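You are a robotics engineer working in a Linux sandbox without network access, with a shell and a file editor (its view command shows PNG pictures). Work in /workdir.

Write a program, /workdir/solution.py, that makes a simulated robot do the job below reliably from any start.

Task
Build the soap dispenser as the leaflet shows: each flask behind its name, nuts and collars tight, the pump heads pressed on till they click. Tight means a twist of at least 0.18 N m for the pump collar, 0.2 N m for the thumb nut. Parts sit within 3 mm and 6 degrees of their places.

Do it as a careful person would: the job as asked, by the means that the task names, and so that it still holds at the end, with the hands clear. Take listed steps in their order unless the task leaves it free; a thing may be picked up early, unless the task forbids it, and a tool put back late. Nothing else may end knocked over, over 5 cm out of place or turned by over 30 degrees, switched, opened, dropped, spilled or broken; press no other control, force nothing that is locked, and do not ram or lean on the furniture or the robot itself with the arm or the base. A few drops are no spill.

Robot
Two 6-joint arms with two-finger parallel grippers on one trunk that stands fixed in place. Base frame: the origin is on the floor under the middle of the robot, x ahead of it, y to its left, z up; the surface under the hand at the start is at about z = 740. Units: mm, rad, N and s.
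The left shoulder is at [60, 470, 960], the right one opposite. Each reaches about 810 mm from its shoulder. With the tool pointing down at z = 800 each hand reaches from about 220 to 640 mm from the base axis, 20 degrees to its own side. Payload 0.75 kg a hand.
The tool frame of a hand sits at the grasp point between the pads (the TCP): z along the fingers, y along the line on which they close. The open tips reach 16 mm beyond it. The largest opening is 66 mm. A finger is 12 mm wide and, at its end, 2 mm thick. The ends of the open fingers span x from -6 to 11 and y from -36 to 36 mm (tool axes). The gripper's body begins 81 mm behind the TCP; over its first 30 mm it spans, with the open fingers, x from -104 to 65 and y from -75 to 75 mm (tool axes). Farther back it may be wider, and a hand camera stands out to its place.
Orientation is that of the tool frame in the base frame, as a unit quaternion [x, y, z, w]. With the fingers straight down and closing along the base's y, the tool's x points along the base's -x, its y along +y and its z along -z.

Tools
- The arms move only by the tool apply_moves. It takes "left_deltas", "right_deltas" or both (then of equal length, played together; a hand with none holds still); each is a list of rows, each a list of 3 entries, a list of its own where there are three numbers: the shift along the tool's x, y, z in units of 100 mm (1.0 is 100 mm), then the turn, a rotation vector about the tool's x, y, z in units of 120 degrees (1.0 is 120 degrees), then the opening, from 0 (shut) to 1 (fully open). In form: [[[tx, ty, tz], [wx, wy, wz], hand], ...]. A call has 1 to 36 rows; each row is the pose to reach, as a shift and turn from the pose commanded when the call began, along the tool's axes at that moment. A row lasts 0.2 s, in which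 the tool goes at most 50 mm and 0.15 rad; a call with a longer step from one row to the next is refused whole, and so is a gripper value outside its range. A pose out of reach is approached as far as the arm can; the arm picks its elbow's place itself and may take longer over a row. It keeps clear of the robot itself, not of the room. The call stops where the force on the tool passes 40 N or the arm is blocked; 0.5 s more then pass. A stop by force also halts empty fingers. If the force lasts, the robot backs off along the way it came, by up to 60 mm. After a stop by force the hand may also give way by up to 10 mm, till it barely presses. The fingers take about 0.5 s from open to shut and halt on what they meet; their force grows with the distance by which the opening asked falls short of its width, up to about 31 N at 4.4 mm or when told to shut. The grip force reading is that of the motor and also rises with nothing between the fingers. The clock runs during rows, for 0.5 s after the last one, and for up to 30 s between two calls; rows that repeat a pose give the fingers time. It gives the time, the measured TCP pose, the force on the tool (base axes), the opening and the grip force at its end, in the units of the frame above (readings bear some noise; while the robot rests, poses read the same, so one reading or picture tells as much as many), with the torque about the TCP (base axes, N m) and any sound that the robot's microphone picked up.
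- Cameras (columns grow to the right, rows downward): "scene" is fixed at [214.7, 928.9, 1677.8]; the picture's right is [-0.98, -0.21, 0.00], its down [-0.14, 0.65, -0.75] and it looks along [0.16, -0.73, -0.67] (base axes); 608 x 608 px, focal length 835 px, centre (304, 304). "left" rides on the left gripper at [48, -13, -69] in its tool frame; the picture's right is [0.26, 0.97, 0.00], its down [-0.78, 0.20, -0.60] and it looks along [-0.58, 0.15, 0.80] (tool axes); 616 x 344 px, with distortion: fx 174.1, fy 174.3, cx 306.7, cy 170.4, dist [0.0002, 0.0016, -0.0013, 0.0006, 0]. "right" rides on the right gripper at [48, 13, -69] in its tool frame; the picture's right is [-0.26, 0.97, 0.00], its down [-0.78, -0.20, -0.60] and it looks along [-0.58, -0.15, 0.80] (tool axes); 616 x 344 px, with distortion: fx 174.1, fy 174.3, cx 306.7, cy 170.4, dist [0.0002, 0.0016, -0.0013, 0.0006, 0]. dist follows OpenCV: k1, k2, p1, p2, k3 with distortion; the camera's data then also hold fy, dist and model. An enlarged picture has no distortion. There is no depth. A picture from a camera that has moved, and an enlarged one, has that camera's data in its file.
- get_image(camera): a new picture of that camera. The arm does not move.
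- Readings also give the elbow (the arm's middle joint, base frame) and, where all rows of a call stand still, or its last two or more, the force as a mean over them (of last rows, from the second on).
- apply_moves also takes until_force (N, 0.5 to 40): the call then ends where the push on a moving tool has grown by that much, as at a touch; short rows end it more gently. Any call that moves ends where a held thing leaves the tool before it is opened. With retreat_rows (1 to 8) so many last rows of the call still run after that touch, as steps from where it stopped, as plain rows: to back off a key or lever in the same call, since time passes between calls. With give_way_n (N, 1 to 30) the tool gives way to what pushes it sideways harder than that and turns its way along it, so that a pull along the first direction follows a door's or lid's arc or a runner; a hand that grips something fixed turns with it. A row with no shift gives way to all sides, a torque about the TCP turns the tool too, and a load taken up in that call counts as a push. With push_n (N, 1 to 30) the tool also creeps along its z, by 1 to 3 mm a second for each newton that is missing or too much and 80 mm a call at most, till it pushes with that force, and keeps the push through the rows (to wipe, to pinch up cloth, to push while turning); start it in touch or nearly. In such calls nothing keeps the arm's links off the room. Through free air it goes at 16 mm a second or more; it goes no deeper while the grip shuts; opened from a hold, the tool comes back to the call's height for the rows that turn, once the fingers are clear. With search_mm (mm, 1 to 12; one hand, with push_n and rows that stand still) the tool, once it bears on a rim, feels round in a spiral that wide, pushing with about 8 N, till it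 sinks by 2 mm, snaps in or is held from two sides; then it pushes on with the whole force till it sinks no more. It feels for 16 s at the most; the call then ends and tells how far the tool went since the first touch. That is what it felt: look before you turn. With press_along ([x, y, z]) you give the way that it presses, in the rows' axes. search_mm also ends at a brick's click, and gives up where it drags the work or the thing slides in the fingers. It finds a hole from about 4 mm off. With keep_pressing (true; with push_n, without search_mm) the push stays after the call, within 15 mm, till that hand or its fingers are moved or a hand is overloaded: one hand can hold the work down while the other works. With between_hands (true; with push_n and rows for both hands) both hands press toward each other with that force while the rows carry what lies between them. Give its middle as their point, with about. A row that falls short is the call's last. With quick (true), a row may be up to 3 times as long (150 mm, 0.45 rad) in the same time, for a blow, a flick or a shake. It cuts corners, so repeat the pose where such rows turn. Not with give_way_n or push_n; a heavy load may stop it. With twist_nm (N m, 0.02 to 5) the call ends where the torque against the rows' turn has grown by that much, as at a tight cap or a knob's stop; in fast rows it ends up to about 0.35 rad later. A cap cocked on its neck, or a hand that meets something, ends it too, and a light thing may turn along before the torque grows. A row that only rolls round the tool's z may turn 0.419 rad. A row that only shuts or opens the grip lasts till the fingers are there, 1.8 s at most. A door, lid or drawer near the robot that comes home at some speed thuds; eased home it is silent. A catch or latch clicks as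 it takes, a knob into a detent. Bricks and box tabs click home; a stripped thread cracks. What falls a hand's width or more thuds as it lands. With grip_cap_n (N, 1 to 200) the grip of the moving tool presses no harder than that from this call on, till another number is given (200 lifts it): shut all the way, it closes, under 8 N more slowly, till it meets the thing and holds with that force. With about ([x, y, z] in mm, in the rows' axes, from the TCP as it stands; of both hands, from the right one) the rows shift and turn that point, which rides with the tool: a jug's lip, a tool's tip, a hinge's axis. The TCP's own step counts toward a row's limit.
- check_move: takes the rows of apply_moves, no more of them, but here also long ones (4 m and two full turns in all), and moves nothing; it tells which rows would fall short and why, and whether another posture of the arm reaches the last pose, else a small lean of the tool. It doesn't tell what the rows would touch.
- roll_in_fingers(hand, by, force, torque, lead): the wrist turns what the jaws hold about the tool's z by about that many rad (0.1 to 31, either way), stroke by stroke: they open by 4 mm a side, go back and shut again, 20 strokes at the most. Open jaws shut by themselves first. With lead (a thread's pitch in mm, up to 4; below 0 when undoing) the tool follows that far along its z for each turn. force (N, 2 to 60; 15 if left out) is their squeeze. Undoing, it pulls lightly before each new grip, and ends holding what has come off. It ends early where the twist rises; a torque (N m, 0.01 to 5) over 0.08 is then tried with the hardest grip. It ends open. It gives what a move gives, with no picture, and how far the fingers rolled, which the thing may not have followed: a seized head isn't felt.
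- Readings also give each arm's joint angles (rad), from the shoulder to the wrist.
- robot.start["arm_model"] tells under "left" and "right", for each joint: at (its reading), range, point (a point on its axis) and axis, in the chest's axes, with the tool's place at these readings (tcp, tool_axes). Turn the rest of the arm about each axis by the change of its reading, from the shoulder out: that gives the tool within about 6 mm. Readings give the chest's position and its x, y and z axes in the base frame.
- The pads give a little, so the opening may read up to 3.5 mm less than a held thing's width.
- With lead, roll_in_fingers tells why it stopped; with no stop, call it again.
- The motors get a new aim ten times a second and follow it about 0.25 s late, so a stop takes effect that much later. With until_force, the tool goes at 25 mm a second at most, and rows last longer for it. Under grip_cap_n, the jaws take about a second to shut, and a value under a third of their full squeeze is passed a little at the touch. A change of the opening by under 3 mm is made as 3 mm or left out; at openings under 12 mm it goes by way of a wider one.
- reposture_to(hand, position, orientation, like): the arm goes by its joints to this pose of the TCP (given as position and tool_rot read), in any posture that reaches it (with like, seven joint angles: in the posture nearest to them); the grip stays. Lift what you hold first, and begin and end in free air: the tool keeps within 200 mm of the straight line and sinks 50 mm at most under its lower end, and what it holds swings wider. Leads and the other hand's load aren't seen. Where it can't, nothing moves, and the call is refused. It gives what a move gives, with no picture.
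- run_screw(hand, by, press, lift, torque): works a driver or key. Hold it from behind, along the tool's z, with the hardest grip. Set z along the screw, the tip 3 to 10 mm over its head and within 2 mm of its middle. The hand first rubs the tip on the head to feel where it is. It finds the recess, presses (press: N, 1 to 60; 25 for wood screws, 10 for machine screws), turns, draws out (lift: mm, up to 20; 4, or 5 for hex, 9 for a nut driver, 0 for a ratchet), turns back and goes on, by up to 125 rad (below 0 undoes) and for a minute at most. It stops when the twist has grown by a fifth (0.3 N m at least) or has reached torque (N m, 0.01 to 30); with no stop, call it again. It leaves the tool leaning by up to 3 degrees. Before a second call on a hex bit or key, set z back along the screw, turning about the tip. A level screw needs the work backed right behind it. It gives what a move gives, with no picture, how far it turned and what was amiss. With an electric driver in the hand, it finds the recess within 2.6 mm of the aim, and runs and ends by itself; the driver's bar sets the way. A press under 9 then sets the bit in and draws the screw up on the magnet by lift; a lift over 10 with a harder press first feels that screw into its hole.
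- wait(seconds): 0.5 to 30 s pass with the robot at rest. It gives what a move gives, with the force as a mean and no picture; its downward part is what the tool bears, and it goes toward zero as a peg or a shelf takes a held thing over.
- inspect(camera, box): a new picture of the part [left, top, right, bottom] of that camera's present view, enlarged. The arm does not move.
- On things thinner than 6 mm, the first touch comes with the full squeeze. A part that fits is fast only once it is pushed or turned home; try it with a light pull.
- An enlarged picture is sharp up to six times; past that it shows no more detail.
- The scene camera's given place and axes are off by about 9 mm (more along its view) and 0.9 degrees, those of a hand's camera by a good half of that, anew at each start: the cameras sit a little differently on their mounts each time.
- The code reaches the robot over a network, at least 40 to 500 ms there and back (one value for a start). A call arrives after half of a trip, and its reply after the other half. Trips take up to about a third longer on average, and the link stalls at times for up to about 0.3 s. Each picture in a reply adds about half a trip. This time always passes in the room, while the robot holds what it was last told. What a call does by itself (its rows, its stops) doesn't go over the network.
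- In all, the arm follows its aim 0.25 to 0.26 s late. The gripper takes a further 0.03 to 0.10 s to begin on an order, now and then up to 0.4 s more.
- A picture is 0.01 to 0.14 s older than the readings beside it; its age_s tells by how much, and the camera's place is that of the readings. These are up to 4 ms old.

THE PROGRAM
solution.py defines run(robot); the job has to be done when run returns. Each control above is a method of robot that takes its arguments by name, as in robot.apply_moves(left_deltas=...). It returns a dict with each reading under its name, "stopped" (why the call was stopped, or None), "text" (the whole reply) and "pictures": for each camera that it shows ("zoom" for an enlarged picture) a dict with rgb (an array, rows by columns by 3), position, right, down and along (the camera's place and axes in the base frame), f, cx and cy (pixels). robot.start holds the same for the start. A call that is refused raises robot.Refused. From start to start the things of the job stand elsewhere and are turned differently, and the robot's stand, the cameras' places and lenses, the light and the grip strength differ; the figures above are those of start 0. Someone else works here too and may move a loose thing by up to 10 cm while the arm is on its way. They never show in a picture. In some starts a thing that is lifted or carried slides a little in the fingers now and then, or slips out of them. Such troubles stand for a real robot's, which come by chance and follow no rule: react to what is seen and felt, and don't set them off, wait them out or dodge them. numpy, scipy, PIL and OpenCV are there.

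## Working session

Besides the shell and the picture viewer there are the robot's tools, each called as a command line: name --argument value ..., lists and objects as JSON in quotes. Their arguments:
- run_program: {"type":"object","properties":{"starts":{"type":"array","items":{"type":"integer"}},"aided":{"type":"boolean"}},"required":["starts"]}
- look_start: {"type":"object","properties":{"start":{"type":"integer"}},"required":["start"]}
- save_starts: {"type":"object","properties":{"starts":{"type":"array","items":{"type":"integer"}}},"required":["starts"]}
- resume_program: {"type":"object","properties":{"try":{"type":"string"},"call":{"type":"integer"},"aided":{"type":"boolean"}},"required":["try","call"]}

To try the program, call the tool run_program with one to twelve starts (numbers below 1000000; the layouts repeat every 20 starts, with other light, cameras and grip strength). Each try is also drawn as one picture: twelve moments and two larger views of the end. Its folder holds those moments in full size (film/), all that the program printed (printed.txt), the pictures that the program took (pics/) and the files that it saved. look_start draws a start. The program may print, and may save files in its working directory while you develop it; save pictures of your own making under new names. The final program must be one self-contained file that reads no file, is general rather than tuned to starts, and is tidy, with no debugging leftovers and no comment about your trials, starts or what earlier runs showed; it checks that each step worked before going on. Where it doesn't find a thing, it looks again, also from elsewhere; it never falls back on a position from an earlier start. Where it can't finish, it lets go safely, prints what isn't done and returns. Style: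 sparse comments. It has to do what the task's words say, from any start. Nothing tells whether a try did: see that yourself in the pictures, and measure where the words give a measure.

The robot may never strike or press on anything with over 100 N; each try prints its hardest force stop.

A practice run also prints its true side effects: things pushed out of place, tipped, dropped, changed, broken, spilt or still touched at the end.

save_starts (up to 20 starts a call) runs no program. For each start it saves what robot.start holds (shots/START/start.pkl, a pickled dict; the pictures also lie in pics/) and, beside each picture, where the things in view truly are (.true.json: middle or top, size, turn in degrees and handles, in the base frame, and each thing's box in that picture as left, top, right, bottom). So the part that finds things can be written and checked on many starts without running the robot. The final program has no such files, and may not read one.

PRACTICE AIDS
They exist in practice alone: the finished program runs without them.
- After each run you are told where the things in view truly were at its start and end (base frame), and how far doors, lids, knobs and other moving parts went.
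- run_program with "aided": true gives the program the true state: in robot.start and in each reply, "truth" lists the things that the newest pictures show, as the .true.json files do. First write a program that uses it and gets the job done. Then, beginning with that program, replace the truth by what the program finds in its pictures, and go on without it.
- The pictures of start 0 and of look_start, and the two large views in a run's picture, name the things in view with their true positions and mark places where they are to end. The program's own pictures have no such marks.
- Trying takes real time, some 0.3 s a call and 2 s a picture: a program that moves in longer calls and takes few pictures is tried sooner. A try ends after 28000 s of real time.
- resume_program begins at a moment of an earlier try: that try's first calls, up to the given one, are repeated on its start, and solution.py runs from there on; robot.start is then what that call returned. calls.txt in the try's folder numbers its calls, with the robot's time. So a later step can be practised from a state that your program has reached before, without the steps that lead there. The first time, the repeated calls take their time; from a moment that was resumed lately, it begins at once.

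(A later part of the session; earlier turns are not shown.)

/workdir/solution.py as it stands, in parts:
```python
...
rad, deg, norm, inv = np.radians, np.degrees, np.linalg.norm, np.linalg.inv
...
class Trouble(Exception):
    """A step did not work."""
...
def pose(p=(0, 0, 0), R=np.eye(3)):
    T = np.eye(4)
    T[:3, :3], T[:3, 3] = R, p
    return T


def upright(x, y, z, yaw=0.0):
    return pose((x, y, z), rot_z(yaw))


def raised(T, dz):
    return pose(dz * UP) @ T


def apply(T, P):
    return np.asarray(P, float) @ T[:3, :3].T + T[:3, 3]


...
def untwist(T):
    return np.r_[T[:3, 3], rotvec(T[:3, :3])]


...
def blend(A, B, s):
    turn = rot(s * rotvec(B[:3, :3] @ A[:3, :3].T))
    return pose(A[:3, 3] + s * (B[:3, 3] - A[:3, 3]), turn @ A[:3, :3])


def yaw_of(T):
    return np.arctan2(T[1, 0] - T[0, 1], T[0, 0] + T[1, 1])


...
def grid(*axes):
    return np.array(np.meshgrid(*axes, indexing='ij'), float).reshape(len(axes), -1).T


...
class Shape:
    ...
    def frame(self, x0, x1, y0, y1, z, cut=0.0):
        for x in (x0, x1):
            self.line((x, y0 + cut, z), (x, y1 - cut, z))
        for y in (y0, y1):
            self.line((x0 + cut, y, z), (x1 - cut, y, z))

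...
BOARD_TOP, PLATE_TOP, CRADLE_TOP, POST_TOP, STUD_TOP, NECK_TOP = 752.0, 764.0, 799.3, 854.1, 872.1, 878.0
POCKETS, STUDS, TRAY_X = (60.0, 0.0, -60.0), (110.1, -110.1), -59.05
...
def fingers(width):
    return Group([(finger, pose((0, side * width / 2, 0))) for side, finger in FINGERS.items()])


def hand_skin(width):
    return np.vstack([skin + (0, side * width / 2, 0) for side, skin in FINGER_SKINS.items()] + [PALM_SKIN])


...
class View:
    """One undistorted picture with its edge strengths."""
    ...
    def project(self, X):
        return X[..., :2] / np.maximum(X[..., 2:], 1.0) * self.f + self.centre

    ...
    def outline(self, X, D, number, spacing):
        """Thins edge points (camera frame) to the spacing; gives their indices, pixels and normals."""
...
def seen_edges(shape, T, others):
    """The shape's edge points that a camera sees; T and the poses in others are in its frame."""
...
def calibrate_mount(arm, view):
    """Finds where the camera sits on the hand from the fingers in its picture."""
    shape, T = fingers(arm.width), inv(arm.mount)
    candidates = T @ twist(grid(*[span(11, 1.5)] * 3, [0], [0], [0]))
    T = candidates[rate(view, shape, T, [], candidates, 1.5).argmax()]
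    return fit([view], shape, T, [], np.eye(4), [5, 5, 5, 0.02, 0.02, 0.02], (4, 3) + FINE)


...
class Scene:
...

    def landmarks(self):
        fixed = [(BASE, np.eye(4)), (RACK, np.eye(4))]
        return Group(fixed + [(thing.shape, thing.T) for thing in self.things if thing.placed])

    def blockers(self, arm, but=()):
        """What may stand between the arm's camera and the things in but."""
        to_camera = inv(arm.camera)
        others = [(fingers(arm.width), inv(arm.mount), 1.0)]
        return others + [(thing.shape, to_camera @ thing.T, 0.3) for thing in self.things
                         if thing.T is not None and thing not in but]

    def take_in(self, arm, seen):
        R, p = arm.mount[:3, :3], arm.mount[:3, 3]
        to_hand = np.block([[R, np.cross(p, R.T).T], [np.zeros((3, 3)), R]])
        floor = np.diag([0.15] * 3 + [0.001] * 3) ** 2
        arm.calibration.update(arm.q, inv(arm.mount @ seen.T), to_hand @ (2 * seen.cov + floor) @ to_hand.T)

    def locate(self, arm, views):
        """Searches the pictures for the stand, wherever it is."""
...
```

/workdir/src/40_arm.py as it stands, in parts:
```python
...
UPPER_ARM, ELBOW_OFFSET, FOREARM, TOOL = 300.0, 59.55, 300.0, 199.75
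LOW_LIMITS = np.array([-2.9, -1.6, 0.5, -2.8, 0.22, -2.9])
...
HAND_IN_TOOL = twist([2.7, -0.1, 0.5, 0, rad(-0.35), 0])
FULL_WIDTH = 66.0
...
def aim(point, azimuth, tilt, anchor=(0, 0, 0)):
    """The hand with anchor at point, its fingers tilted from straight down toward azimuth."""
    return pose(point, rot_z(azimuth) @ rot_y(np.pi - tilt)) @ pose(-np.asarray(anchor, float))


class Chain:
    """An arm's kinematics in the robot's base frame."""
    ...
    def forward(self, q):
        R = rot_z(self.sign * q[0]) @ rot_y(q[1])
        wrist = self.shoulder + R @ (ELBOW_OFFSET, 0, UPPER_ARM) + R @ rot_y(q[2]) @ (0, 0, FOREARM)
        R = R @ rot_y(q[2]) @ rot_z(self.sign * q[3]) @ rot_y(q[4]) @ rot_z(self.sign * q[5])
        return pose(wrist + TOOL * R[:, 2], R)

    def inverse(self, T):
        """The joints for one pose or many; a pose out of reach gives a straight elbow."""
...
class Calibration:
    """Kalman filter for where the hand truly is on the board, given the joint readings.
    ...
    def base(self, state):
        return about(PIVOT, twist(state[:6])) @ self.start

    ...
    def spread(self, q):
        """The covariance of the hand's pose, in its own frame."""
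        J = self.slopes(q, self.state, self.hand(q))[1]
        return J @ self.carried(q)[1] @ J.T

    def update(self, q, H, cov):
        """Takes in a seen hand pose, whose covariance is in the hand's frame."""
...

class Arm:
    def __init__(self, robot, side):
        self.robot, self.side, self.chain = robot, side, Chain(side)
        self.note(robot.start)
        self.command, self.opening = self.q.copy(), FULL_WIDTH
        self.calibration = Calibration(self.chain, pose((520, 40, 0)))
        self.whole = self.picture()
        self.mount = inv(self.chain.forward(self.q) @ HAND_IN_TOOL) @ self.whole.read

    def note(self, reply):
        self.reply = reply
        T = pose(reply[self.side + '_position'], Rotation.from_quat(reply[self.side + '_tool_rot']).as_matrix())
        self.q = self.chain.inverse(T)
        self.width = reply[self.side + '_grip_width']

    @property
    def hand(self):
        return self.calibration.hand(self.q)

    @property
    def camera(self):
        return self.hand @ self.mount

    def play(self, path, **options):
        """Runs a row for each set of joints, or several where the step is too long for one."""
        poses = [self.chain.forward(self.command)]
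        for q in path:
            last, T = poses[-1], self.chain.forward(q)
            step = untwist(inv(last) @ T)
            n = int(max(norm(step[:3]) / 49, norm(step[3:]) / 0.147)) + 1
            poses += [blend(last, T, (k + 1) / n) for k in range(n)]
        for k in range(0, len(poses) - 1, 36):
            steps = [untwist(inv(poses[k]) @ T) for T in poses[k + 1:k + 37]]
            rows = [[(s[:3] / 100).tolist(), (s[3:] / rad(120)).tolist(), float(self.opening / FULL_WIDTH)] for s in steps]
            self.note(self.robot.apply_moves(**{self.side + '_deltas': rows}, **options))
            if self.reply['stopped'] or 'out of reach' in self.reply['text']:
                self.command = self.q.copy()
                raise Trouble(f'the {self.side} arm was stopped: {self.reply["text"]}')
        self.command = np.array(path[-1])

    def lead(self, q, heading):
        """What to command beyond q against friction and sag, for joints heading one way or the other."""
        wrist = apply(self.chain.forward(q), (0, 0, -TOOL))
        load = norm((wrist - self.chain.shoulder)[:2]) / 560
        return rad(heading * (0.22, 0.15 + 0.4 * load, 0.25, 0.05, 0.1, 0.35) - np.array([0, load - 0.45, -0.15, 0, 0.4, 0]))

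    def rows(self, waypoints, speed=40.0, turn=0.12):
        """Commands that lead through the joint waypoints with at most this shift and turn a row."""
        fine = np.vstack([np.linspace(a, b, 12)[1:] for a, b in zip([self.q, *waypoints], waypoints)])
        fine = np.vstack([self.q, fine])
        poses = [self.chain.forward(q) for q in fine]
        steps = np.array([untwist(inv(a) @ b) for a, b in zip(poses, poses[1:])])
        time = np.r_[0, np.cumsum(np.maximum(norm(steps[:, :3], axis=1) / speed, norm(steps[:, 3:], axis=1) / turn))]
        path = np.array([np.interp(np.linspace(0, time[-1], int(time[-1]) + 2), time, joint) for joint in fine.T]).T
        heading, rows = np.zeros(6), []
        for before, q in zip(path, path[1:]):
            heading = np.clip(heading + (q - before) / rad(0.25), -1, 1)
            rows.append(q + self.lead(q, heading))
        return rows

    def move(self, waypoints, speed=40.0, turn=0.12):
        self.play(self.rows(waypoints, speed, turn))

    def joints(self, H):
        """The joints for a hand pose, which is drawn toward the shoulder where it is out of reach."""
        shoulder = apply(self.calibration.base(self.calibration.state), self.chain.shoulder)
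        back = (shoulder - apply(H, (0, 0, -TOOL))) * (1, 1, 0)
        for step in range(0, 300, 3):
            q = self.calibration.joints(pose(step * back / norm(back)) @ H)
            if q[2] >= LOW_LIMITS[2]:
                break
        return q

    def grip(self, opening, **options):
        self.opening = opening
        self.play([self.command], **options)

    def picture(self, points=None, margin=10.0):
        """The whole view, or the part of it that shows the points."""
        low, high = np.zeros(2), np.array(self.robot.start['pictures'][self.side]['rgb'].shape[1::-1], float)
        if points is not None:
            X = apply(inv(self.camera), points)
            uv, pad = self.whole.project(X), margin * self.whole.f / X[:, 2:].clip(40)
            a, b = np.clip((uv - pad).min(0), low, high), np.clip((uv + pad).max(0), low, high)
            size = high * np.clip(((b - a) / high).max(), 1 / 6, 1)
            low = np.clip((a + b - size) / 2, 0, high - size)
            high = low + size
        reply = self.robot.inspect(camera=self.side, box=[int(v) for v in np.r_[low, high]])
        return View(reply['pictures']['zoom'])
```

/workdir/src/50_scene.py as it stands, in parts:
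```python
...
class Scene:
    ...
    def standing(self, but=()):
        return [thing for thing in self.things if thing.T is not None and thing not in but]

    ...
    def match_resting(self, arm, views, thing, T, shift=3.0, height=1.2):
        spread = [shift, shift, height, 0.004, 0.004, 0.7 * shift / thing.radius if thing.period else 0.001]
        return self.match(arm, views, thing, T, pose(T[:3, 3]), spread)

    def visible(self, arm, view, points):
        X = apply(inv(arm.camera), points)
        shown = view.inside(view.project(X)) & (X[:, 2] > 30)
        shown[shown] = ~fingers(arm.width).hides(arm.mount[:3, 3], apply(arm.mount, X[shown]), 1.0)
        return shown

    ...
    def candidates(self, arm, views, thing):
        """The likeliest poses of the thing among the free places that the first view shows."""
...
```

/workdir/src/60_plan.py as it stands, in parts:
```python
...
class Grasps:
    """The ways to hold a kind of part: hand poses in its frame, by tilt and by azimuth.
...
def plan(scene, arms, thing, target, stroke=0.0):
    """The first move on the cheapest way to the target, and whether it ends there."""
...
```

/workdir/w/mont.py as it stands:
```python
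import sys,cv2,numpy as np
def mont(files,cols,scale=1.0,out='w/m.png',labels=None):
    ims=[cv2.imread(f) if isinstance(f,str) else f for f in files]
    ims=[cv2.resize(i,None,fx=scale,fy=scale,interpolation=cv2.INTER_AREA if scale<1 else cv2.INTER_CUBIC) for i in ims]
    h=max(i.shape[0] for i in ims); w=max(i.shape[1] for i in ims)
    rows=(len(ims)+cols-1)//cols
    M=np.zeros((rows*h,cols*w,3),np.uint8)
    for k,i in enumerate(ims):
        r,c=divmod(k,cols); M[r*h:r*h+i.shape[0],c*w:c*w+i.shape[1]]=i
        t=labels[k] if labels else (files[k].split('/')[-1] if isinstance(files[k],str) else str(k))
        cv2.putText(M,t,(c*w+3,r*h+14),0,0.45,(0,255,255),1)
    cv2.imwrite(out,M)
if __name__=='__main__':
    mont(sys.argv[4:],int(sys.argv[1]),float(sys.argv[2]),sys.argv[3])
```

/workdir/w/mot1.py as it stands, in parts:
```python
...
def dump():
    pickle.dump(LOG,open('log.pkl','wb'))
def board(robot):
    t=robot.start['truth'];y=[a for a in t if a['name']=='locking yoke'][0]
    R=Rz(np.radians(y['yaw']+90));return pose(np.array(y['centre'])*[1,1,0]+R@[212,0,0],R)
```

```bash
cd /workdir && python3 - <<'E'
s=open('src/40_arm.py').read()
old=s[s.index("class Arm:"):]
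new='''class Arm:
    """One arm. held is the thing in its fingers and load that thing's pose in the hand's frame."""

    def __init__(self, robot, side):
        self.robot, self.side, self.chain = robot, side, Chain(side)
        self.note(robot.start)
        self.command, self.opening = self.q.copy(), FULL_WIDTH
        self.held = self.load = None
        self.calibration = Calibration(self.chain, pose((520, 40, 0)))
        self.size = np.array(robot.start['pictures'][side]['rgb'].shape[1::-1], float)
        self.lens = self.picture()
        self.mount = inv(self.chain.forward(self.q) @ HAND_IN_TOOL) @ self.lens.read

    def note(self, reply):
        self.reply = reply
        T = pose(reply[self.side + '_position'], Rotation.from_quat(reply[self.side + '_tool_rot']).as_matrix())
        self.q = self.chain.inverse(T)
        self.width = reply[self.side + '_grip_width']

    @property
    def hand(self):
        return self.calibration.hand(self.q)

    @property
    def camera(self):
        return self.hand @ self.mount

    def play(self, path, **options):
        """Runs a row for each set of joints, or several where the step is too long for one."""
        poses = [self.chain.forward(self.command)]
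        for q in path:
            last, T = poses[-1], self.chain.forward(q)
            step = untwist(inv(last) @ T)
            n = int(max(norm(step[:3]) / 49, norm(step[3:]) / 0.147)) + 1
            poses += [blend(last, T, (k + 1) / n) for k in range(n)]
        for k in range(0, len(poses) - 1, 36):
            steps = [untwist(inv(poses[k]) @ T) for T in poses[k + 1:k + 37]]
            rows = [[(s[:3] / 100).tolist(), (s[3:] / rad(120)).tolist(), float(self.opening / FULL_WIDTH)] for s in steps]
            self.note(self.robot.apply_moves(**{self.side + '_deltas': rows}, **options))
            if self.reply['stopped'] or 'out of reach' in self.reply['text']:
                self.command = self.q.copy()
                raise Trouble(f'the {self.side} arm was stopped: {self.reply["text"]}')
        self.command = np.array(path[-1])

    def lead(self, q, heading):
        """What to command beyond q against friction and sag, for joints heading one way or the other."""
        wrist = apply(self.chain.forward(q), (0, 0, -TOOL))
        load = norm((wrist - self.chain.shoulder)[:2]) / 560
        return rad(heading * (0.22, 0.15 + 0.4 * load, 0.25, 0.05, 0.1, 0.35) - np.array([0, load - 0.45, -0.15, 0, 0.4, 0]))

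    def rows(self, waypoints, speed=40.0, turn=0.12):
        """Commands that lead through the joint waypoints with at most this shift and turn a row."""
        fine = np.vstack([np.linspace(a, b, 12)[1:] for a, b in zip([self.q, *waypoints], waypoints)])
        fine = np.vstack([self.q, fine])
        poses = [self.chain.forward(q) for q in fine]
        steps = np.array([untwist(inv(a) @ b) for a, b in zip(poses, poses[1:])])
        time = np.r_[0, np.cumsum(np.maximum(norm(steps[:, :3], axis=1) / speed, norm(steps[:, 3:], axis=1) / turn))]
        path = np.array([np.interp(np.linspace(0, time[-1], int(time[-1]) + 2), time, joint) for joint in fine.T]).T
        heading, rows = np.zeros(6), []
        for before, q in zip(path, path[1:]):
            heading = np.clip(heading + (q - before) / rad(0.25), -1, 1)
            rows.append(q + self.lead(q, heading))
        return rows

    def move(self, waypoints, speed=40.0, turn=0.12):
        self.play(self.rows(waypoints, speed, turn))

    def joints(self, H):
        """The joints for a hand pose, which is drawn toward the shoulder where it is out of reach."""
        shoulder = apply(self.calibration.base(self.calibration.state), self.chain.shoulder)
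        back = (shoulder - apply(H, (0, 0, -TOOL))) * (1, 1, 0)
        for step in range(0, 300, 3):
            q = self.calibration.joints(pose(step * back / norm(back)) @ H)
            if q[2] >= LOW_LIMITS[2]:
                break
        return q

    def line(self, A, B):
        """Joint waypoints from just after hand pose A straight to B."""
        n = int(norm((B - A)[:3, 3]) / 25) + 1
        return [self.joints(blend(A, B, (k + 1) / n)) for k in range(n)]

    def shift(self, d, rows=2):
        """Shifts the command without turning it, which the arm follows most truly."""
        d = self.calibration.base(self.calibration.state)[:3, :3].T @ d
        T = self.chain.forward(self.command)
        self.play([self.chain.inverse(pose(d * (k + 1) / rows) @ T) for k in range(rows)])

    def lower(self, point, goal, above=2.5):
        """Brings a point of the hand's frame down to just above the goal; gives what is left."""
        for _ in range(16):
            error = apply(self.hand, point) - goal
            if error[2] < above:
                break
            self.shift(np.r_[-0.7 * error[:2], -np.clip(0.45 * (error[2] - above + 2), 1.5, 12)])
        return apply(self.hand, point) - goal

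    def relax(self):
        """Commands the pose that the arm is in, so that it presses on nothing."""
        self.play([self.q + self.lead(self.q, np.array([0, 0.5, 0, 0, 0, 0]))])

    def grip(self, opening, **options):
        self.opening = opening
        self.play([self.command], **options)

    def picture(self, points=None, margin=8.0):
        """The whole view, or the part of it that shows the points."""
        low, high = np.zeros(2), self.size
        if points is not None:
            X = apply(inv(self.camera), points)
            uv, pad = self.lens.project(X), margin * self.lens.f / X[:, 2:].clip(40)
            a, b = np.clip((uv - pad).min(0), low, high), np.clip((uv + pad).max(0), low, high)
            size = high * np.clip(((b - a) / high).max(), 1 / 6, 1)
            low = np.clip((a + b - size) / 2, 0, high - size)
            high = low + size
        return View(self.robot.inspect(camera=self.side, box=[int(v) for v in np.r_[low, high]])['pictures']['zoom'])
'''
open('src/40_arm.py','w').write(s.replace(old,new))
E
cat > src/70_work.py <<'E'


# Handling parts

class Worker:
    """The two arms and what they know of the board."""

    def __init__(self, robot):
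        self.scene = Scene()
        self.arms = self.left, self.right = Arm(robot, 'left'), Arm(robot, 'right')
        self.active = None

    def use(self, arm):
        """Clears the other arm out of the way."""
        if self.active is not arm:
            self.park(self.right if arm is self.left else self.left)
            self.active = arm

    def park(self, arm):
        q = arm.chain.inverse(aim((330, -480 * arm.chain.sign, 1050), 0, 0))
        if np.abs(arm.q - q).max() > 0.1:
            self.travel(arm, arm.calibration.hand(q))

    def travel(self, arm, H):
        """Goes up, over everything and down to the hand pose H."""
        relief, start = self.scene.relief(), arm.hand
        skin = hand_skin(max(arm.width, arm.opening))[::3]
        if arm.held:
            skin = np.vstack([skin, apply(arm.load, arm.held.skin)])
        tall = any(thing.kind == 'flask' and not thing.placed and thing is not arm.held for thing in self.scene.things)
        floor = NECK_TOP if tall else 780
        for level in range(780, 1200, 15):
            ends = [raised(T, max(0, level - apply(T, skin)[:, 2].min())) for T in (start, H)]
            over = np.linspace(arm.joints(ends[0]), arm.joints(ends[1]), 25)
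            points = apply(np.array([arm.calibration.hand(q) for q in over]), skin)
            if np.all(points[..., 2] > np.maximum(relief.height(points, 24), floor) + 22):
                break
        up, down = arm.line(start, ends[0]), arm.line(ends[1], H)
        rows = arm.rows(up + [over[-1]] + down, 32)
        arm.play(rows)

    def look(self, arm, points):
        """Pictures of the whole view and of the points, after which the calibration is fresh."""
        views = [arm.picture(), arm.picture(points)]
        self.scene.sight(arm, views)
        return views

    def view_from(self, arm, spot, azimuth, tilt, distance):
        """Turns the camera on a spot; azimuth counts from straight ahead toward the other arm."""
        self.use(arm)
        arm.opening = FULL_WIDTH
        anchor = arm.mount[:3, 3] * (1, 0, 1) + distance * np.array([-0.24, 0, 0.97])
        self.travel(arm, aim(spot, arm.chain.sign * rad(azimuth), rad(tilt), anchor))

    def calibrate(self, arm):
        """Finds the stand, the camera's place on the hand and the joints' offsets."""
        scene, side = self.scene, -arm.chain.sign
        for spot in ((-40, 0, 770), (-80, 60 * side, 770), (0, -30 * side, 790)):
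            self.view_from(arm, spot, 25, 20, 370)
            views = [arm.picture(), arm.picture(grid((-160, 80), (-200, 200), [770]))]
            mount = calibrate_mount(arm, views[0])
            if mount.share > 0.75:
                arm.mount = inv(mount.T)
                seen = scene.locate(arm, views)
                if seen.share > 0.66 and seen.count > 500:
                    scene.take_in(arm, seen)
                    break
        else:
            raise Trouble(f'the {arm.side} camera did not find the stand')
        for spot, azimuth, tilt, distance in (((-20, 0, 790), 45, 35, 260), ((-20, 60 * side, 790), 5, 35, 260),
                                              ((-130, 0, 760), 20, 8, 310)):
            self.view_from(arm, spot, azimuth, tilt, distance)
            self.look(arm, np.array(spot) + grid((-90, 90), (-120, 120), [0]))

    def survey(self, arm, spot, azimuth, tilt, wanted):
        """Checks the loose things in view, and searches for the missing ones of the wanted kinds."""
        scene = self.scene
        self.view_from(arm, spot, azimuth, tilt, 310)
        views = self.look(arm, np.array(spot) + grid((-110, 110), (-130, 130), [0]))
        for thing in scene.standing():
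            if not thing.placed and scene.visible(arm, views[0], apply(thing.T, thing.core)).all():
                seen = scene.match_resting(arm, views, thing, thing.T, 2.0)
                if seen.share < 0.7 and seen.count > 0:
                    seen = self.examine(arm, thing, thing.T)
                    if seen.share < 0.55 and seen.count > 0:
                        thing.T, thing.landmark = None, False
        missed = set()
        for thing in scene.things:
            if thing.T is None and thing.kind in wanted and thing.name not in missed:
                for T in scene.candidates(arm, views, thing):
                    seen = self.examine(arm, thing, T)
                    if seen.share > 0.7 and seen.count > 60:
                        thing.T = upright(*seen.T[:2, 3], T[2, 3], yaw_of(seen.T))
                        break
                else:
                    missed.add(thing.name)

    def examine(self, arm, thing, T):
        return self.scene.match_resting(arm, [arm.picture(apply(T, thing.skin))], thing, T)

    def find(self, thing):
        """Looks from one place after another until the thing has been seen."""
        near = [(arm, (-130, -240 * arm.chain.sign, 760), 10, 8) for arm in self.arms]
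        far = [(arm, (-20, -245 * arm.chain.sign, 790), 10, 18) for arm in self.arms]
        middle = [(arm, (-150, -30 * arm.chain.sign, 760), 25, 10) for arm in self.arms]
        aslant = [(arm, (-60, -280 * arm.chain.sign, 770), 50, 10) for arm in self.arms]
        side = thing.T[1, 3] if thing.T is not None else 1 if thing.kind in ('tray', 'flask') else -1
        own = self.left if side > 0 else self.right
        places = (far + near if thing.kind in ('flask', 'insert') else near + far) + middle + aslant
        if thing.T is not None:
            places.sort(key=lambda place: norm(place[1][:2] - thing.T[:2, 3]))
        else:
            places.sort(key=lambda place: place[0] is not own)
        for arm, spot, azimuth, tilt in places:
            usual = ('tray', 'flask') if arm is self.left else ('nut', 'head', 'collar')
            self.survey(arm, spot, azimuth, tilt, usual + (thing.kind,))
            if thing.T is not None:
                return
        raise Trouble(f'no {thing.name} was found')

    def take(self, thing, move):
        """Grips the thing where it stands."""
        arm, scene, grasps = move.arm, self.scene, GRASPS[thing.kind]
        self.use(arm)
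        arm.opening = grasps.opening
        hover = thing.skin[:, 2].max() - apply(move.grasp, grasps.TIPS)[2] + 18
        self.travel(arm, raised(thing.T @ move.grasp, hover + 18))
        for height in (hover, 8):
            views = self.look(arm, apply(thing.T, thing.skin))
            seen = scene.match_resting(arm, views, thing, thing.T)
            if seen.share < 0.6 or seen.count < 40:
                thing.T, thing.landmark = None, False
                raise Trouble(f'the {thing.name} is not where it was')
            thing.T = upright(*seen.T[:3, 3], yaw_of(seen.T))
            H = thing.T @ move.grasp
            if height == hover:
                arm.move(arm.line(arm.hand, raised(H, hover)), 10)
                arm.lower(grasps.TIPS, apply(H, grasps.TIPS), 10)
        arm.lower(grasps.TIPS, apply(H, grasps.TIPS), 1.0)
        arm.grip(0)
        if not grasps.width - 4.5 < arm.width < grasps.width + 1.5:
            arm.grip(grasps.opening)
            raise Trouble(f'the fingers missed the {thing.name}')
        arm.held, arm.load = thing, pose((0, -apply(inv(arm.hand) @ H, grasps.TIPS)[1], 0)) @ inv(arm.hand) @ thing.T
        thing.T, thing.landmark = None, False

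    def check_load(self, arm, views):
        """Sees how the thing sits in the fingers."""
        thing, tips = arm.held, arm.hand @ pose(Grasps.TIPS)
        seen = self.scene.match(arm, views, thing, arm.hand @ arm.load, tips, [2, 1, 2, 0.02, 0.06, 0.02])
        if seen.share < 0.55:
            raise Trouble(f'the {thing.name} has slipped')
        arm.load = inv(arm.hand) @ seen.T

    def hover(self, arm, target, height):
        """Takes the held thing to this height over the target and lines it up."""
        thing = arm.held
        self.travel(arm, raised(target @ inv(arm.load), height + 14))
        self.check_load(arm, self.look(arm, apply(arm.hand @ arm.load, thing.skin)))
        arm.move(arm.line(arm.hand, raised(target @ inv(arm.load), height)), 8)

    def let_go(self, arm, T):
        thing = arm.held
        arm.relax()
        arm.grip(GRASPS[thing.kind].opening)
        arm.held, thing.T = None, T
E
cat > w/dv.py <<'E'
# development layer: logging, overlays, checkpoints
import pickle,time,base64,zlib,traceback
np.set_printoptions(precision=1,suppress=True,linewidth=200)
_p=print
DV=dict(n=0,clock=0,k=0,t0=time.time())
def print(*a): _p('[%d %.0fs]'%(DV['n'],DV['clock']),*a,file=open('out.txt','a'),flush=True)
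def T6(T): return untwist(T)*[1,1,1,57.3,57.3,57.3]
class Counting:
    def __init__(s,r): s.r=r;s.start=r.start
    def __getattr__(s,name):
        f=getattr(s.r,name)
        def g(**k):
            rep=f(**k);DV['n']+=1;DV['clock']=rep.get('clock',DV['clock'])
            if 'truth' in rep: DV['truth']=rep['truth']
            t=rep.get('text','')
            if name!='inspect':
                open('calls.log','a').write('#%d %s %s\n%s\n'%(DV['n'],name,{a:(len(b) if 'deltas' in a else b) for a,b in k.items()},t))
                for l in t.split('\n'):
                    if 'sound' in l or 'hear' in l: print('   SOUND',l)
                if rep.get('stopped'): print('   STOP',rep['stopped'])
            return rep
        return g
def overlay(view,shape,T,others,tag):
    im=(255*(view.rgb[:,:,::-1]/255.)**.7).astype('uint8').copy()
    P,D,n=seen_edges(shape,T,others)
    for u,v in np.round(view.outline(apply(T,P),D@T[:3,:3].T,n,4)[1]).astype(int): im[v,u:u+2]=(0,0,255)
    DV['k']+=1;cv2.imwrite('o%04d_%d_%s.jpg'%(DV['n'],DV['k']%10,tag),im,[1,88])
_match=Scene.match
def match(self,arm,views,thing,T,frame,spread):
    seen=_match(self,arm,views,thing,T,frame,spread)
    if len(views)==1 or spread[0]!=2.0 or arm.held is thing:
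        print('  match',thing.name,'%.2f/%d'%(seen.share,seen.count),T6(inv(frame)@seen.T@inv(T)@frame))
        overlay(views[-1],thing.shape,inv(arm.camera)@seen.T,self.blockers(arm,thing),thing.kind)
    return seen
Scene.match=match
_sight=Scene.sight;_noise=Scene.noise
def noise(arm,seen): DV['seen']=seen;return _noise(arm,seen)
Scene.noise=staticmethod(noise)
def sight(self,arm,views):
    H=arm.hand;g=_sight(self,arm,views);s=DV['seen']
    print('  sight',arm.side,g,'%.2f/%d'%(s.share,s.count),apply(arm.hand,(0,0,30))-apply(H,(0,0,30)),T6(arm.hand@inv(H))[3:])
    if not g: overlay(views[0],self.landmarks(),s.T,self.blockers(arm),'bad')
    return g
Scene.sight=sight
_lower=Arm.lower
def lower(self,point,goal,above=2.5):
    e0=apply(self.hand,point)-goal;n=DV['n'];e=_lower(self,point,goal,above);print('  lower',e0,'->',e,DV['n']-n);return e
Arm.lower=lower
def trace(cls,name,fmt):
    f=getattr(cls,name)
    def g(*a,**k):
        print(name,fmt(*a[1:]));return f(*a,**k)
    setattr(cls,name,g)
trace(Worker,'take',lambda th,m:'%s %s cost %.1f tilt %.0f at %s'%(th.name,m.arm.side,m.cost,deg(np.arccos(-m.grasp[2,2])),th.T[:3,3]))
trace(Worker,'survey',lambda arm,spot,*a:(arm.side,spot))
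def checkpoint(W,tag):
    th=W.scene.things;ix=lambda t:None if t is None else th.index(t)
    st=dict(n=DV['n'],things=[{k:v for k,v in t.__dict__.items() if k in('T','placed','landmark')} for t in th],active=W.active and W.active.side,
      arms=[dict({k:getattr(A,k) for k in('command','opening','load','size','mount','q','width')},held=ix(A.held),cal={k:getattr(A.calibration,k) for k in('start','last','state','cov')},lens=(A.lens.f,A.lens.centre)) for A in W.arms])
    pickle.dump(st,open('ck_%s.pkl'%tag,'wb'));print('CHECKPOINT',tag,DV['n'])
def worker(robot):
    robot=Counting(robot)
    if 'STATE' not in globals(): return Worker(robot)
    st=pickle.loads(zlib.decompress(base64.b64decode(STATE)))
    if isinstance(st,list):
        def off(s):
            return sum(np.abs(Chain(sd).forward(a['q'])[:3,3]-robot.start[sd+'_position']).max() for sd,a in zip(('left','right'),s['arms']))
        st=min(st,key=off)
    W=Worker.__new__(Worker);W.scene=Scene();DV['n']=st['n'];W.arms=[]
    for t,d in zip(W.scene.things,st['things']): t.__dict__.update(d)
    for side,d in zip(('left','right'),st['arms']):
        A=Arm.__new__(Arm);A.robot,A.side,A.chain=robot,side,Chain(side);A.__dict__.update(d)
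        A.held=None if d['held'] is None else W.scene.things[d['held']]
        A.calibration=Calibration(A.chain,np.eye(4));A.calibration.__dict__.update(d['cal'])
        A.lens=View.__new__(View);A.lens.f,A.lens.centre=d['lens'];A.reply=robot.start;W.arms.append(A)
    W.left,W.right=W.arms;W.active=st['active'] and getattr(W,st['active']);return W
def run(robot):
    try: main(worker(robot))
    except Exception: print(traceback.format_exc())
    print('END real %.0f'%(time.time()-DV['t0']))
E
cat > w/build.py <<'E'
import glob,sys,base64,zlib,pickle
s=''.join(open(f).read() for f in sorted(glob.glob('/workdir/src/*.py')))
st=[pickle.load(open(f,'rb')) for f in sys.argv[1:] if f.endswith('.pkl')]
if st: s+='\nSTATE=%r\n'%base64.b64encode(zlib.compress(pickle.dumps(st)));print('calls',[a['n'] for a in st])
for f in sys.argv[1:]:
    if f.endswith('.py'): s+='\n\n'+open(f).read()
compile(s,'s','exec');open('/workdir/solution.py','w').write(s)
E
cat > w/e3.py <<'E'
def seat(W,arm,target,entry,point=(0,0,0)):
    th=arm.held;goal=apply(target,point)
    W.hover(arm,target,entry+22)
    arm.lower(apply(arm.load,point),goal,entry+12)
    W.check_load(arm,W.look(arm,apply(arm.hand@arm.load,th.skin)))
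    print('  pose err',T6(inv(target)@arm.hand@arm.load))
    e=arm.lower(apply(arm.load,point),goal,entry+2.5);s=''
    for k in range(30):
        arm.shift(np.r_[-.6*e[:2],-2.5 if e[2]>entry-5 else -5]);e0=e;e=apply(arm.hand@arm.load,point)-goal;s+=str(e)
        if e[2]<1 or (k>3 and e0[2]-e[2]<.5): break
    print('  seat',s,arm.reply[arm.side+'_ft_force'])
    return e
def main(W):
    S=W.scene
    W.calibrate(W.left)
    checkpoint(W,'cal')
    for name,T,entry in [('tray',upright(TRAY_X,0,764),4.3)]+[(n,upright(0,y,764),35.3) for n,y in zip(FLASKS,POCKETS)]+[('yoke',upright(0,0,POST_TOP+2),22)]:
        th=[t for t in S.things if t.name==name][0]
        W.find(th)
        m,d=plan(S,[W.left],th,T)
        W.take(th,m);A=m.arm;print('  width',A.width,A.reply[A.side+'_grasp_force'])
        seat(W,A,m.target,entry)
        W.let_go(A,m.target if name!='yoke' else raised(m.target,-2));th.placed=th.landmark=True
        A.move(A.line(A.hand,raised(A.hand,45)),12)
        V=W.look(A,apply(th.T,th.skin));S.match_resting(A,V,th,th.T)
        checkpoint(W,name.split()[0])
E
python3 w/build.py w/dv.py w/e3.py
```

```text
(no output)
```

run_program --starts '[21]'

```text
start 21: the program ran to its end; ended at 173 s after 165 calls; force stops 0; side effects: dispenser flask is still touched; picture: runs/014_start21/film.png
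truly, at the start (base frame, mm): shampoo flask middle [497.0, 306.0, 809.0], turned -96.0 degrees; pump insert middle [584.0, -85.0, 821.0], turned -91.0 degrees; body wash flask middle [588.0, 355.0, 809.0], turned -90.0 degrees; pump insert middle [583.0, -140.0, 821.0], turned -91.0 degrees; lotion flask middle [499.0, 396.0, 809.0], turned -84.0 degrees; pump insert middle [582.0, -195.0, 821.0], turned -91.0 degrees; locking yoke middle [348.0, 109.0, 766.0], turned -91.0 degrees; drip tray middle [365.0, 331.0, 761.0], turned 44.0 degrees; pump collar middle [499.0, -74.0, 760.0], turned -91.0 degrees; pump head middle [419.0, -72.0, 763.0], turned -91.0 degrees; pump collar middle [498.0, -137.0, 760.0], turned -91.0 degrees; pump head middle [417.0, -135.0, 763.0], turned -91.0 degrees; pump collar middle [497.0, -200.0, 760.0], turned -91.0 degrees; pump head middle [416.0, -198.0, 763.0], turned -91.0 degrees; thumb nut middle [324.0, -86.0, 758.0], turned -178.0 degrees; thumb nut middle [342.0, -160.0, 758.0], turned -91.0 degrees
truly, at the end (base frame, mm): shampoo flask middle [555.0, 165.0, 821.0], turned -1.0 degrees; body wash flask middle [554.0, 105.0, 821.0], turned -91.0 degrees; pump insert middle [583.0, -140.0, 821.0], turned -91.0 degrees; lotion flask middle [500.0, 393.0, 974.0], turned -86.0 degrees; locking yoke middle [348.0, 109.0, 766.0], turned -91.0 degrees; drip tray middle [494.0, 108.0, 776.0], turned 90.0 degrees; pump collar middle [499.0, -74.0, 760.0], turned -91.0 degrees; pump head middle [419.0, -72.0, 763.0], turned -91.0 degrees; pump collar middle [498.0, -137.0, 760.0], turned -91.0 degrees; pump head middle [417.0, -135.0, 763.0], turned -91.0 degrees; pump collar middle [497.0, -200.0, 760.0], turned -91.0 degrees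; pump head middle [416.0, -198.0, 763.0], turned -91.0 degrees; thumb nut middle [324.0, -86.0, 758.0], turned -178.0 degrees; thumb nut middle [343.0, -160.0, 758.0], turned -91.0 degrees; dispenser stand middle [528.0, 106.0, 812.0], turned -91.0 degrees; dispenser board middle [473.0, 107.0, 798.0], turned -91.0 degrees
```

```bash
cd /workdir && cut -c1-330 runs/014_start21/out.txt; ls runs/014_start21/*.jpg | xargs -n1 basename | tr '\n' ' '
```

```text
[9 9s]   sight left True 0.94/1564 [-0.3  5.2  1. ] [ 0.2 -0.6  0.9]
[12 12s]   sight left True 0.88/1727 [ 1.2  0.8 -0. ] [ 0.2 -0.1  0.1]
[15 14s]   sight left True 0.89/1541 [-1.2 -0.3  0.6] [ 0.   0.3 -0. ]
[15 14s] CHECKPOINT cal 15
[15 14s] survey ('left', (-130, 240, 760))
[18 17s]   sight left True 0.85/637 [-0.   1.1 -1. ] [0.  0.  0.1]
[19 17s]   match tray 0.99/298 [ 1.7  0.8 -0.8 -0.  -0.   1.3]
[20 17s]   match shampoo flask 0.79/377 [ 4.   0.8 -0.4  0.2 -0.1  2. ]
[21 17s]   match body wash flask 0.86/350 [ 5.9  3.   0.2  0.2 -0.2  7.7]
[22 17s]   match lotion flask 0.86/378 [-0.9  2.2  0.9 -0.  -0.2  6.4]
[22 17s] take tray left cost 0.2 tilt 20 at [-194.3  220.8  752. ]
[25 25s]   sight left True 0.79/642 [ 1.4  1.7 -0.4] [-0.  -0.4  0. ]
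[25 25s]   match tray 0.96/207 [-2.6 -2.3 -2.3  0.1  0.2 -0. ]
[31 32s]   lower [ 1.  -2.7 29.9] -> [-0.5  0.3  7.8] 5
[33 32s]   sight left True 0.79/412 [-0.   0.5  1. ] [ 0.1  0.1 -0.1]
[33 32s]   match tray 0.95/178 [ 3.   4.5  2.4  0.1 -0.2  0.2]
[35 35s]   lower [-3.4 -3.7  6.5] -> [-2.4 -0.5  0.6] 2
[36 36s]   width 1.7 32.5
[39 40s]   sight left True 0.89/586 [-0.1 -1.5 -0.2] [-0.1  0.1  0. ]
[39 40s]   match tray 0.88/113 [-0.5 -0.3  0.8 -0.2  0.   1.1]
[43 45s]   lower [ 1.5 -3.  29.5] -> [-0.9  0.8 16. ] 3
[45 45s]   sight left True 0.86/580 [-0.2 -0.4 -0.4] [-0.   0.1 -0. ]
[45 45s]   match tray 0.91/118 [-0.5  0.1  0.2  0.3  0.1 -0.2]
[45 45s]   pose err [ 1.   0.2 15.5  0.2 -0.2  0.2]
[48 49s]   lower [-1.  -0.2 15.5] -> [-1.8  1.   3.4] 3
[51 52s]   seat [-1.3  0.8  2.9][-0.5  0.   1.6][-0.3 -0.4  0.1] [-10.7, 7.7, 7.0]
[56 56s]   sight left True 0.86/958 [-0.   0.3  0.4] [ 0.1 -0.  -0.1]
[56 56s]   match tray 0.78/167 [-0.1  2.8 -0.1  0.1 -0.1  0.4]
[56 56s] CHECKPOINT tray 56
[56 56s] survey ('left', (-20, 245, 790))
[59 60s]   sight left True 0.81/1055 [0.2 0.5 0.6] [ 0. -0. -0.]
[59 60s] take shampoo flask left cost 0.1 tilt 30 at [-60.  200.8 752. ]
[62 65s]   sight left True 0.76/717 [0.1 0.4 0.2] [0.1 0.  0.2]
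[62 65s]   match shampoo flask 0.88/381 [-0.3  0.2  1.3  0.2  0.  -0. ]
[68 72s]   lower [ 2.4 -1.6 34. ] -> [-0.3 -1.   9.1] 5
[70 72s]   sight left True 0.82/752 [ 0.2  0.1 -0.7] [ 0.1 -0.  -0.1]
[70 72s]   match shampoo flask 0.85/397 [-0.  -0.1 -0.7 -0.   0.1 -0. ]
[73 76s]   lower [-0.1 -0.8  9.1] -> [-0.4  0.7 -0.9] 3
[74 77s]   width 21.8 33.0
[77 83s]   sight left True 0.82/867 [-0.9 -0.7 -1.1] [-0.1  0.2 -0. ]
[77 83s]   match shampoo flask 0.86/350 [ 0.2  0.1 -0.1 -0.2 -0.   0.1]
[82 88s]   lower [-0.5 -3.1 59. ] -> [ 0.3  0.3 45.8] 4
[84 88s]   sight left True 0.87/920 [0.1 0.4 0.3] [ 0.1 -0.  -0. ]
[84 88s]   match shampoo flask 0.87/353 [ 0. -0.  0. -0.  0.  0.]
[84 88s]   pose err [-0.4 -0.9 46.1  0.4 -0.  -0.2]
[87 92s]   lower [ 0.4  0.9 46.1] -> [ 0.4  1.9 36.5] 3
[97 102s]   seat [ 1.1  1.9 34.3][ 1.2  0.8 33.6][ 0.6 -0.6 30.5][ 0.1 -0.1 28.6][-0.3  0.1 22.8][-0.2  0.1 18.1][ 0.2 -0.5 13. ][ 0.2 -0.6  7.7][-0.2 -0.1  2.6][ 0.3 -0.3 -0.3] [0.6, -0.9, 5.1]
[102 106s]   sight left True 0.84/1278 [-0.1 -0.1 -0. ] [-0.  -0.  -0.1]
[102 106s]   match shampoo flask 0.85/412 [ 0.4 -0.3 -0.3 -0.  -0.   0.2]
[102 106s] CHECKPOINT shampoo 102
[102 106s] survey ('left', (-20, 245, 790))
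[105 109s]   sight left True 0.80/1042 [-0.7  0.4 -0.8] [-0.1  0.2  0.2]
[105 109s] take body wash flask left cost 0.2 tilt 30 at [ 29.9 251.  752. ]
[108 112s]   sight left True 0.80/603 [1.1 1.6 1.2] [ 0.3 -0.4 -0.1]
[108 112s]   match body wash flask 0.86/376 [-1.   1.   1.2 -0.  -0.   0.1]
[114 119s]   lower [ 0.6 -2.3 33. ] -> [-0.   0.1  9. ] 5
[116 119s]   sight left True 0.79/603 [-0.2 -0.6 -0.5] [-0.1  0.1  0. ]
[116 119s]   match body wash flask 0.83/384 [ 0.7 -0.6 -0.9 -0.1 -0.  -0.2]
[119 123s]   lower [-1.   0.   9.4] -> [0.  0.9 0.7] 3
[120 124s]   width 21.8 33.1
[123 128s]   sight left True 0.80/563 [-0.8 -0.6 -0.2] [-0.1  0.2  0. ]
[123 128s]   match body wash flask 0.84/340 [ 0.3  0.1 -0.2 -0.  -0.2  0.3]
[128 134s]   lower [ 0.8 -1.  59.9] -> [ 0.3  0.2 46.9] 4
[130 134s]   sight left True 0.76/559 [-0.3  0.3 -0.9] [0.1 0.1 0. ]
[130 134s]   match body wash flask 0.82/334 [-0.   0.   0.1  0.1 -0.   0.1]
[130 134s]   pose err [ 0.5  0.1 46.  -0.2  0.2 -0.3]
[133 138s]   lower [-0.1  0.5 46. ] -> [-0.4  0.9 35.4] 3
[142 147s]   seat [ 0.8  0.6 34.6][ 0.5 -0.4 32.2][ 0.2  0.  29. ][-0.2  0.2 25. ][ 0.3 -0.1 19.6][-0.3  0.2 14.2][ 0.3 -0.2  9.8][ 0.2 -0.1  4.8][ 0.4 -0.2 -0.2] [1.0, -1.2, 3.3]
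[147 150s]   sight left True 0.76/959 [ 0.1 -0.4  1. ] [ 0.  -0.2 -0.1]
[147 150s]   match body wash flask 0.84/381 [ 0.3 -0.3 -0.2 -0.1 -0.1 -0. ]
[147 150s] CHECKPOINT body 147
[147 150s] survey ('left', (-60, 280, 770))
[150 154s]   sight left True 0.79/489 [-0.3  0.1 -0.3] [-0.   0.1 -0. ]
[150 154s] take lotion flask left cost 0.1 tilt 30 at [-60.9 290.2 752. ]
[153 161s]   sight left True 0.98/172 [ 0.7 -1.  -0.4] [-0.2 -0.2  0.1]
[153 161s]   match lotion flask 0.90/411 [-0.4  0.1  0.2  0.1  0.2  0.6]
[158 167s]   lower [ 2.2 -2.9 33.6] -> [-1.1 -0.1  9.6] 4
[160 167s]   sight left True 0.99/154 [-0.1 -0.1 -0.1] [0. 0. 0.]
[160 167s]   match lotion flask 0.86/395 [-0.   0.2  0.1  0.1  0.2  0.1]
[163 170s]   lower [-1.1 -0.5  9.4] -> [-0.2  0.3  0.8] 3
[164 171s]   width 21.8 32.8
[165 173s] Traceback (most recent call last):
  File "solution.py", line 1304, in run
    try: main(worker(robot))
         ~~~~^^^^^^^^^^^^^^^
  File "solution.py", line 1330, in main
    seat(W,A,m.target,entry)
    ~~~~^^^^^^^^^^^^^^^^^^^^
  File "solution.py", line 1311, in seat
    W.hover(arm,target,entry+22)
    ~~~~~~~^^^^^^^^^^^^^^^^^^^^^
  File "solution.py", line 1216, in hover
    self.travel(arm, raised(target @ inv(arm.load), height + 14))
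    ~~~~~~~~~~~^^^^^^^^^^^^^^^^^^^^^^^^^^^^^^^^^^^^^^^^^^^^^^^^^^
  File "solution.py", line 1098, in travel
    arm.play(rows)
    ~~~~~~~~^^^^^^
  File "solution.py", line 676, in play
    raise Trouble(f'the {self.side} arm was stopped: {self.reply["text"]}')
<run_path>.Trouble: the left arm was stopped: clock: 173.4
left_position: [503.8, 392.9, 1034.3]
left_tool_rot: [0.899, -0.361, -0.229, -0.09]
left_ft_force: [-14.7, 3.5, -5.7]
left_wrist_torque: [-0.07, -0.11, 0.03]
left_grip_width: 21.8
left_grasp_force: 32.7
left_joint angles: [0.271, 0.695, 0.0, 0.681, -0.278, 2.192, 2.534]
left_elbow: [288.8, 406.0, 1152.1]
left hand out of reach, approached as far as the arm can: row 6 (row 6: joint 5 at its end (1 is at the shoulder); short by 10.0 mm and 0.017 rad)
right_position: [330.8, -478.8, 1046.2]
right_tool_rot: [-0.001, 1.0, 0.009, 0.0]
right_ft_force: [6.9, 0.6, 2.0]
right_wrist_torque: [-0.03, 0.07, -0.11]
right_grip_width: 66.0
right_grasp_force: 0.0
right_joint angles: [-0.045, -0.288, 0.0, 1.922, 0.017, 1.51, -0.049]
right_elbow: [32.1, -469.0, 1265.0]
left joints allow a turn about the tool's z of: [5.585, -0.524]
chest position: [-0.2, -0.1, 960.0]
chest axes: [[1.0, 0.0, 0.0], [0.0, 1.0, 0.0], [0.0, 0.0, 1.0]]

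[165 173s] END real 439
o0019_1_tray.jpg o0020_2_flask.jpg o0021_3_flask.jpg o0022_4_flask.jpg o0025_5_tray.jpg o0033_6_tray.jpg o0039_7_tray.jpg o0045_8_tray.jpg o0056_9_tray.jpg o0062_0_flask.jpg o0070_1_flask.jpg o0077_2_flask.jpg o0084_3_flask.jpg o0102_4_flask.jpg o0108_5_flask.jpg o0116_6_flask.jpg o0123_7_flask.jpg o0130_8_flask.jpg o0147_9_flask.jpg o0153_0_flask.jpg o0160_1_flask.jpg 
```

```bash
cd /workdir && r=runs/014_start21; python3 w/mont.py 3 1 w/m.png $r/o0025*.jpg $r/o0033*.jpg $r/o0039*.jpg $r/o0045*.jpg $r/o0056*.jpg $r/o0062*.jpg $r/o0070*.jpg $r/o0084*.jpg $r/o0102*.jpg
```

```text
(no output)
```

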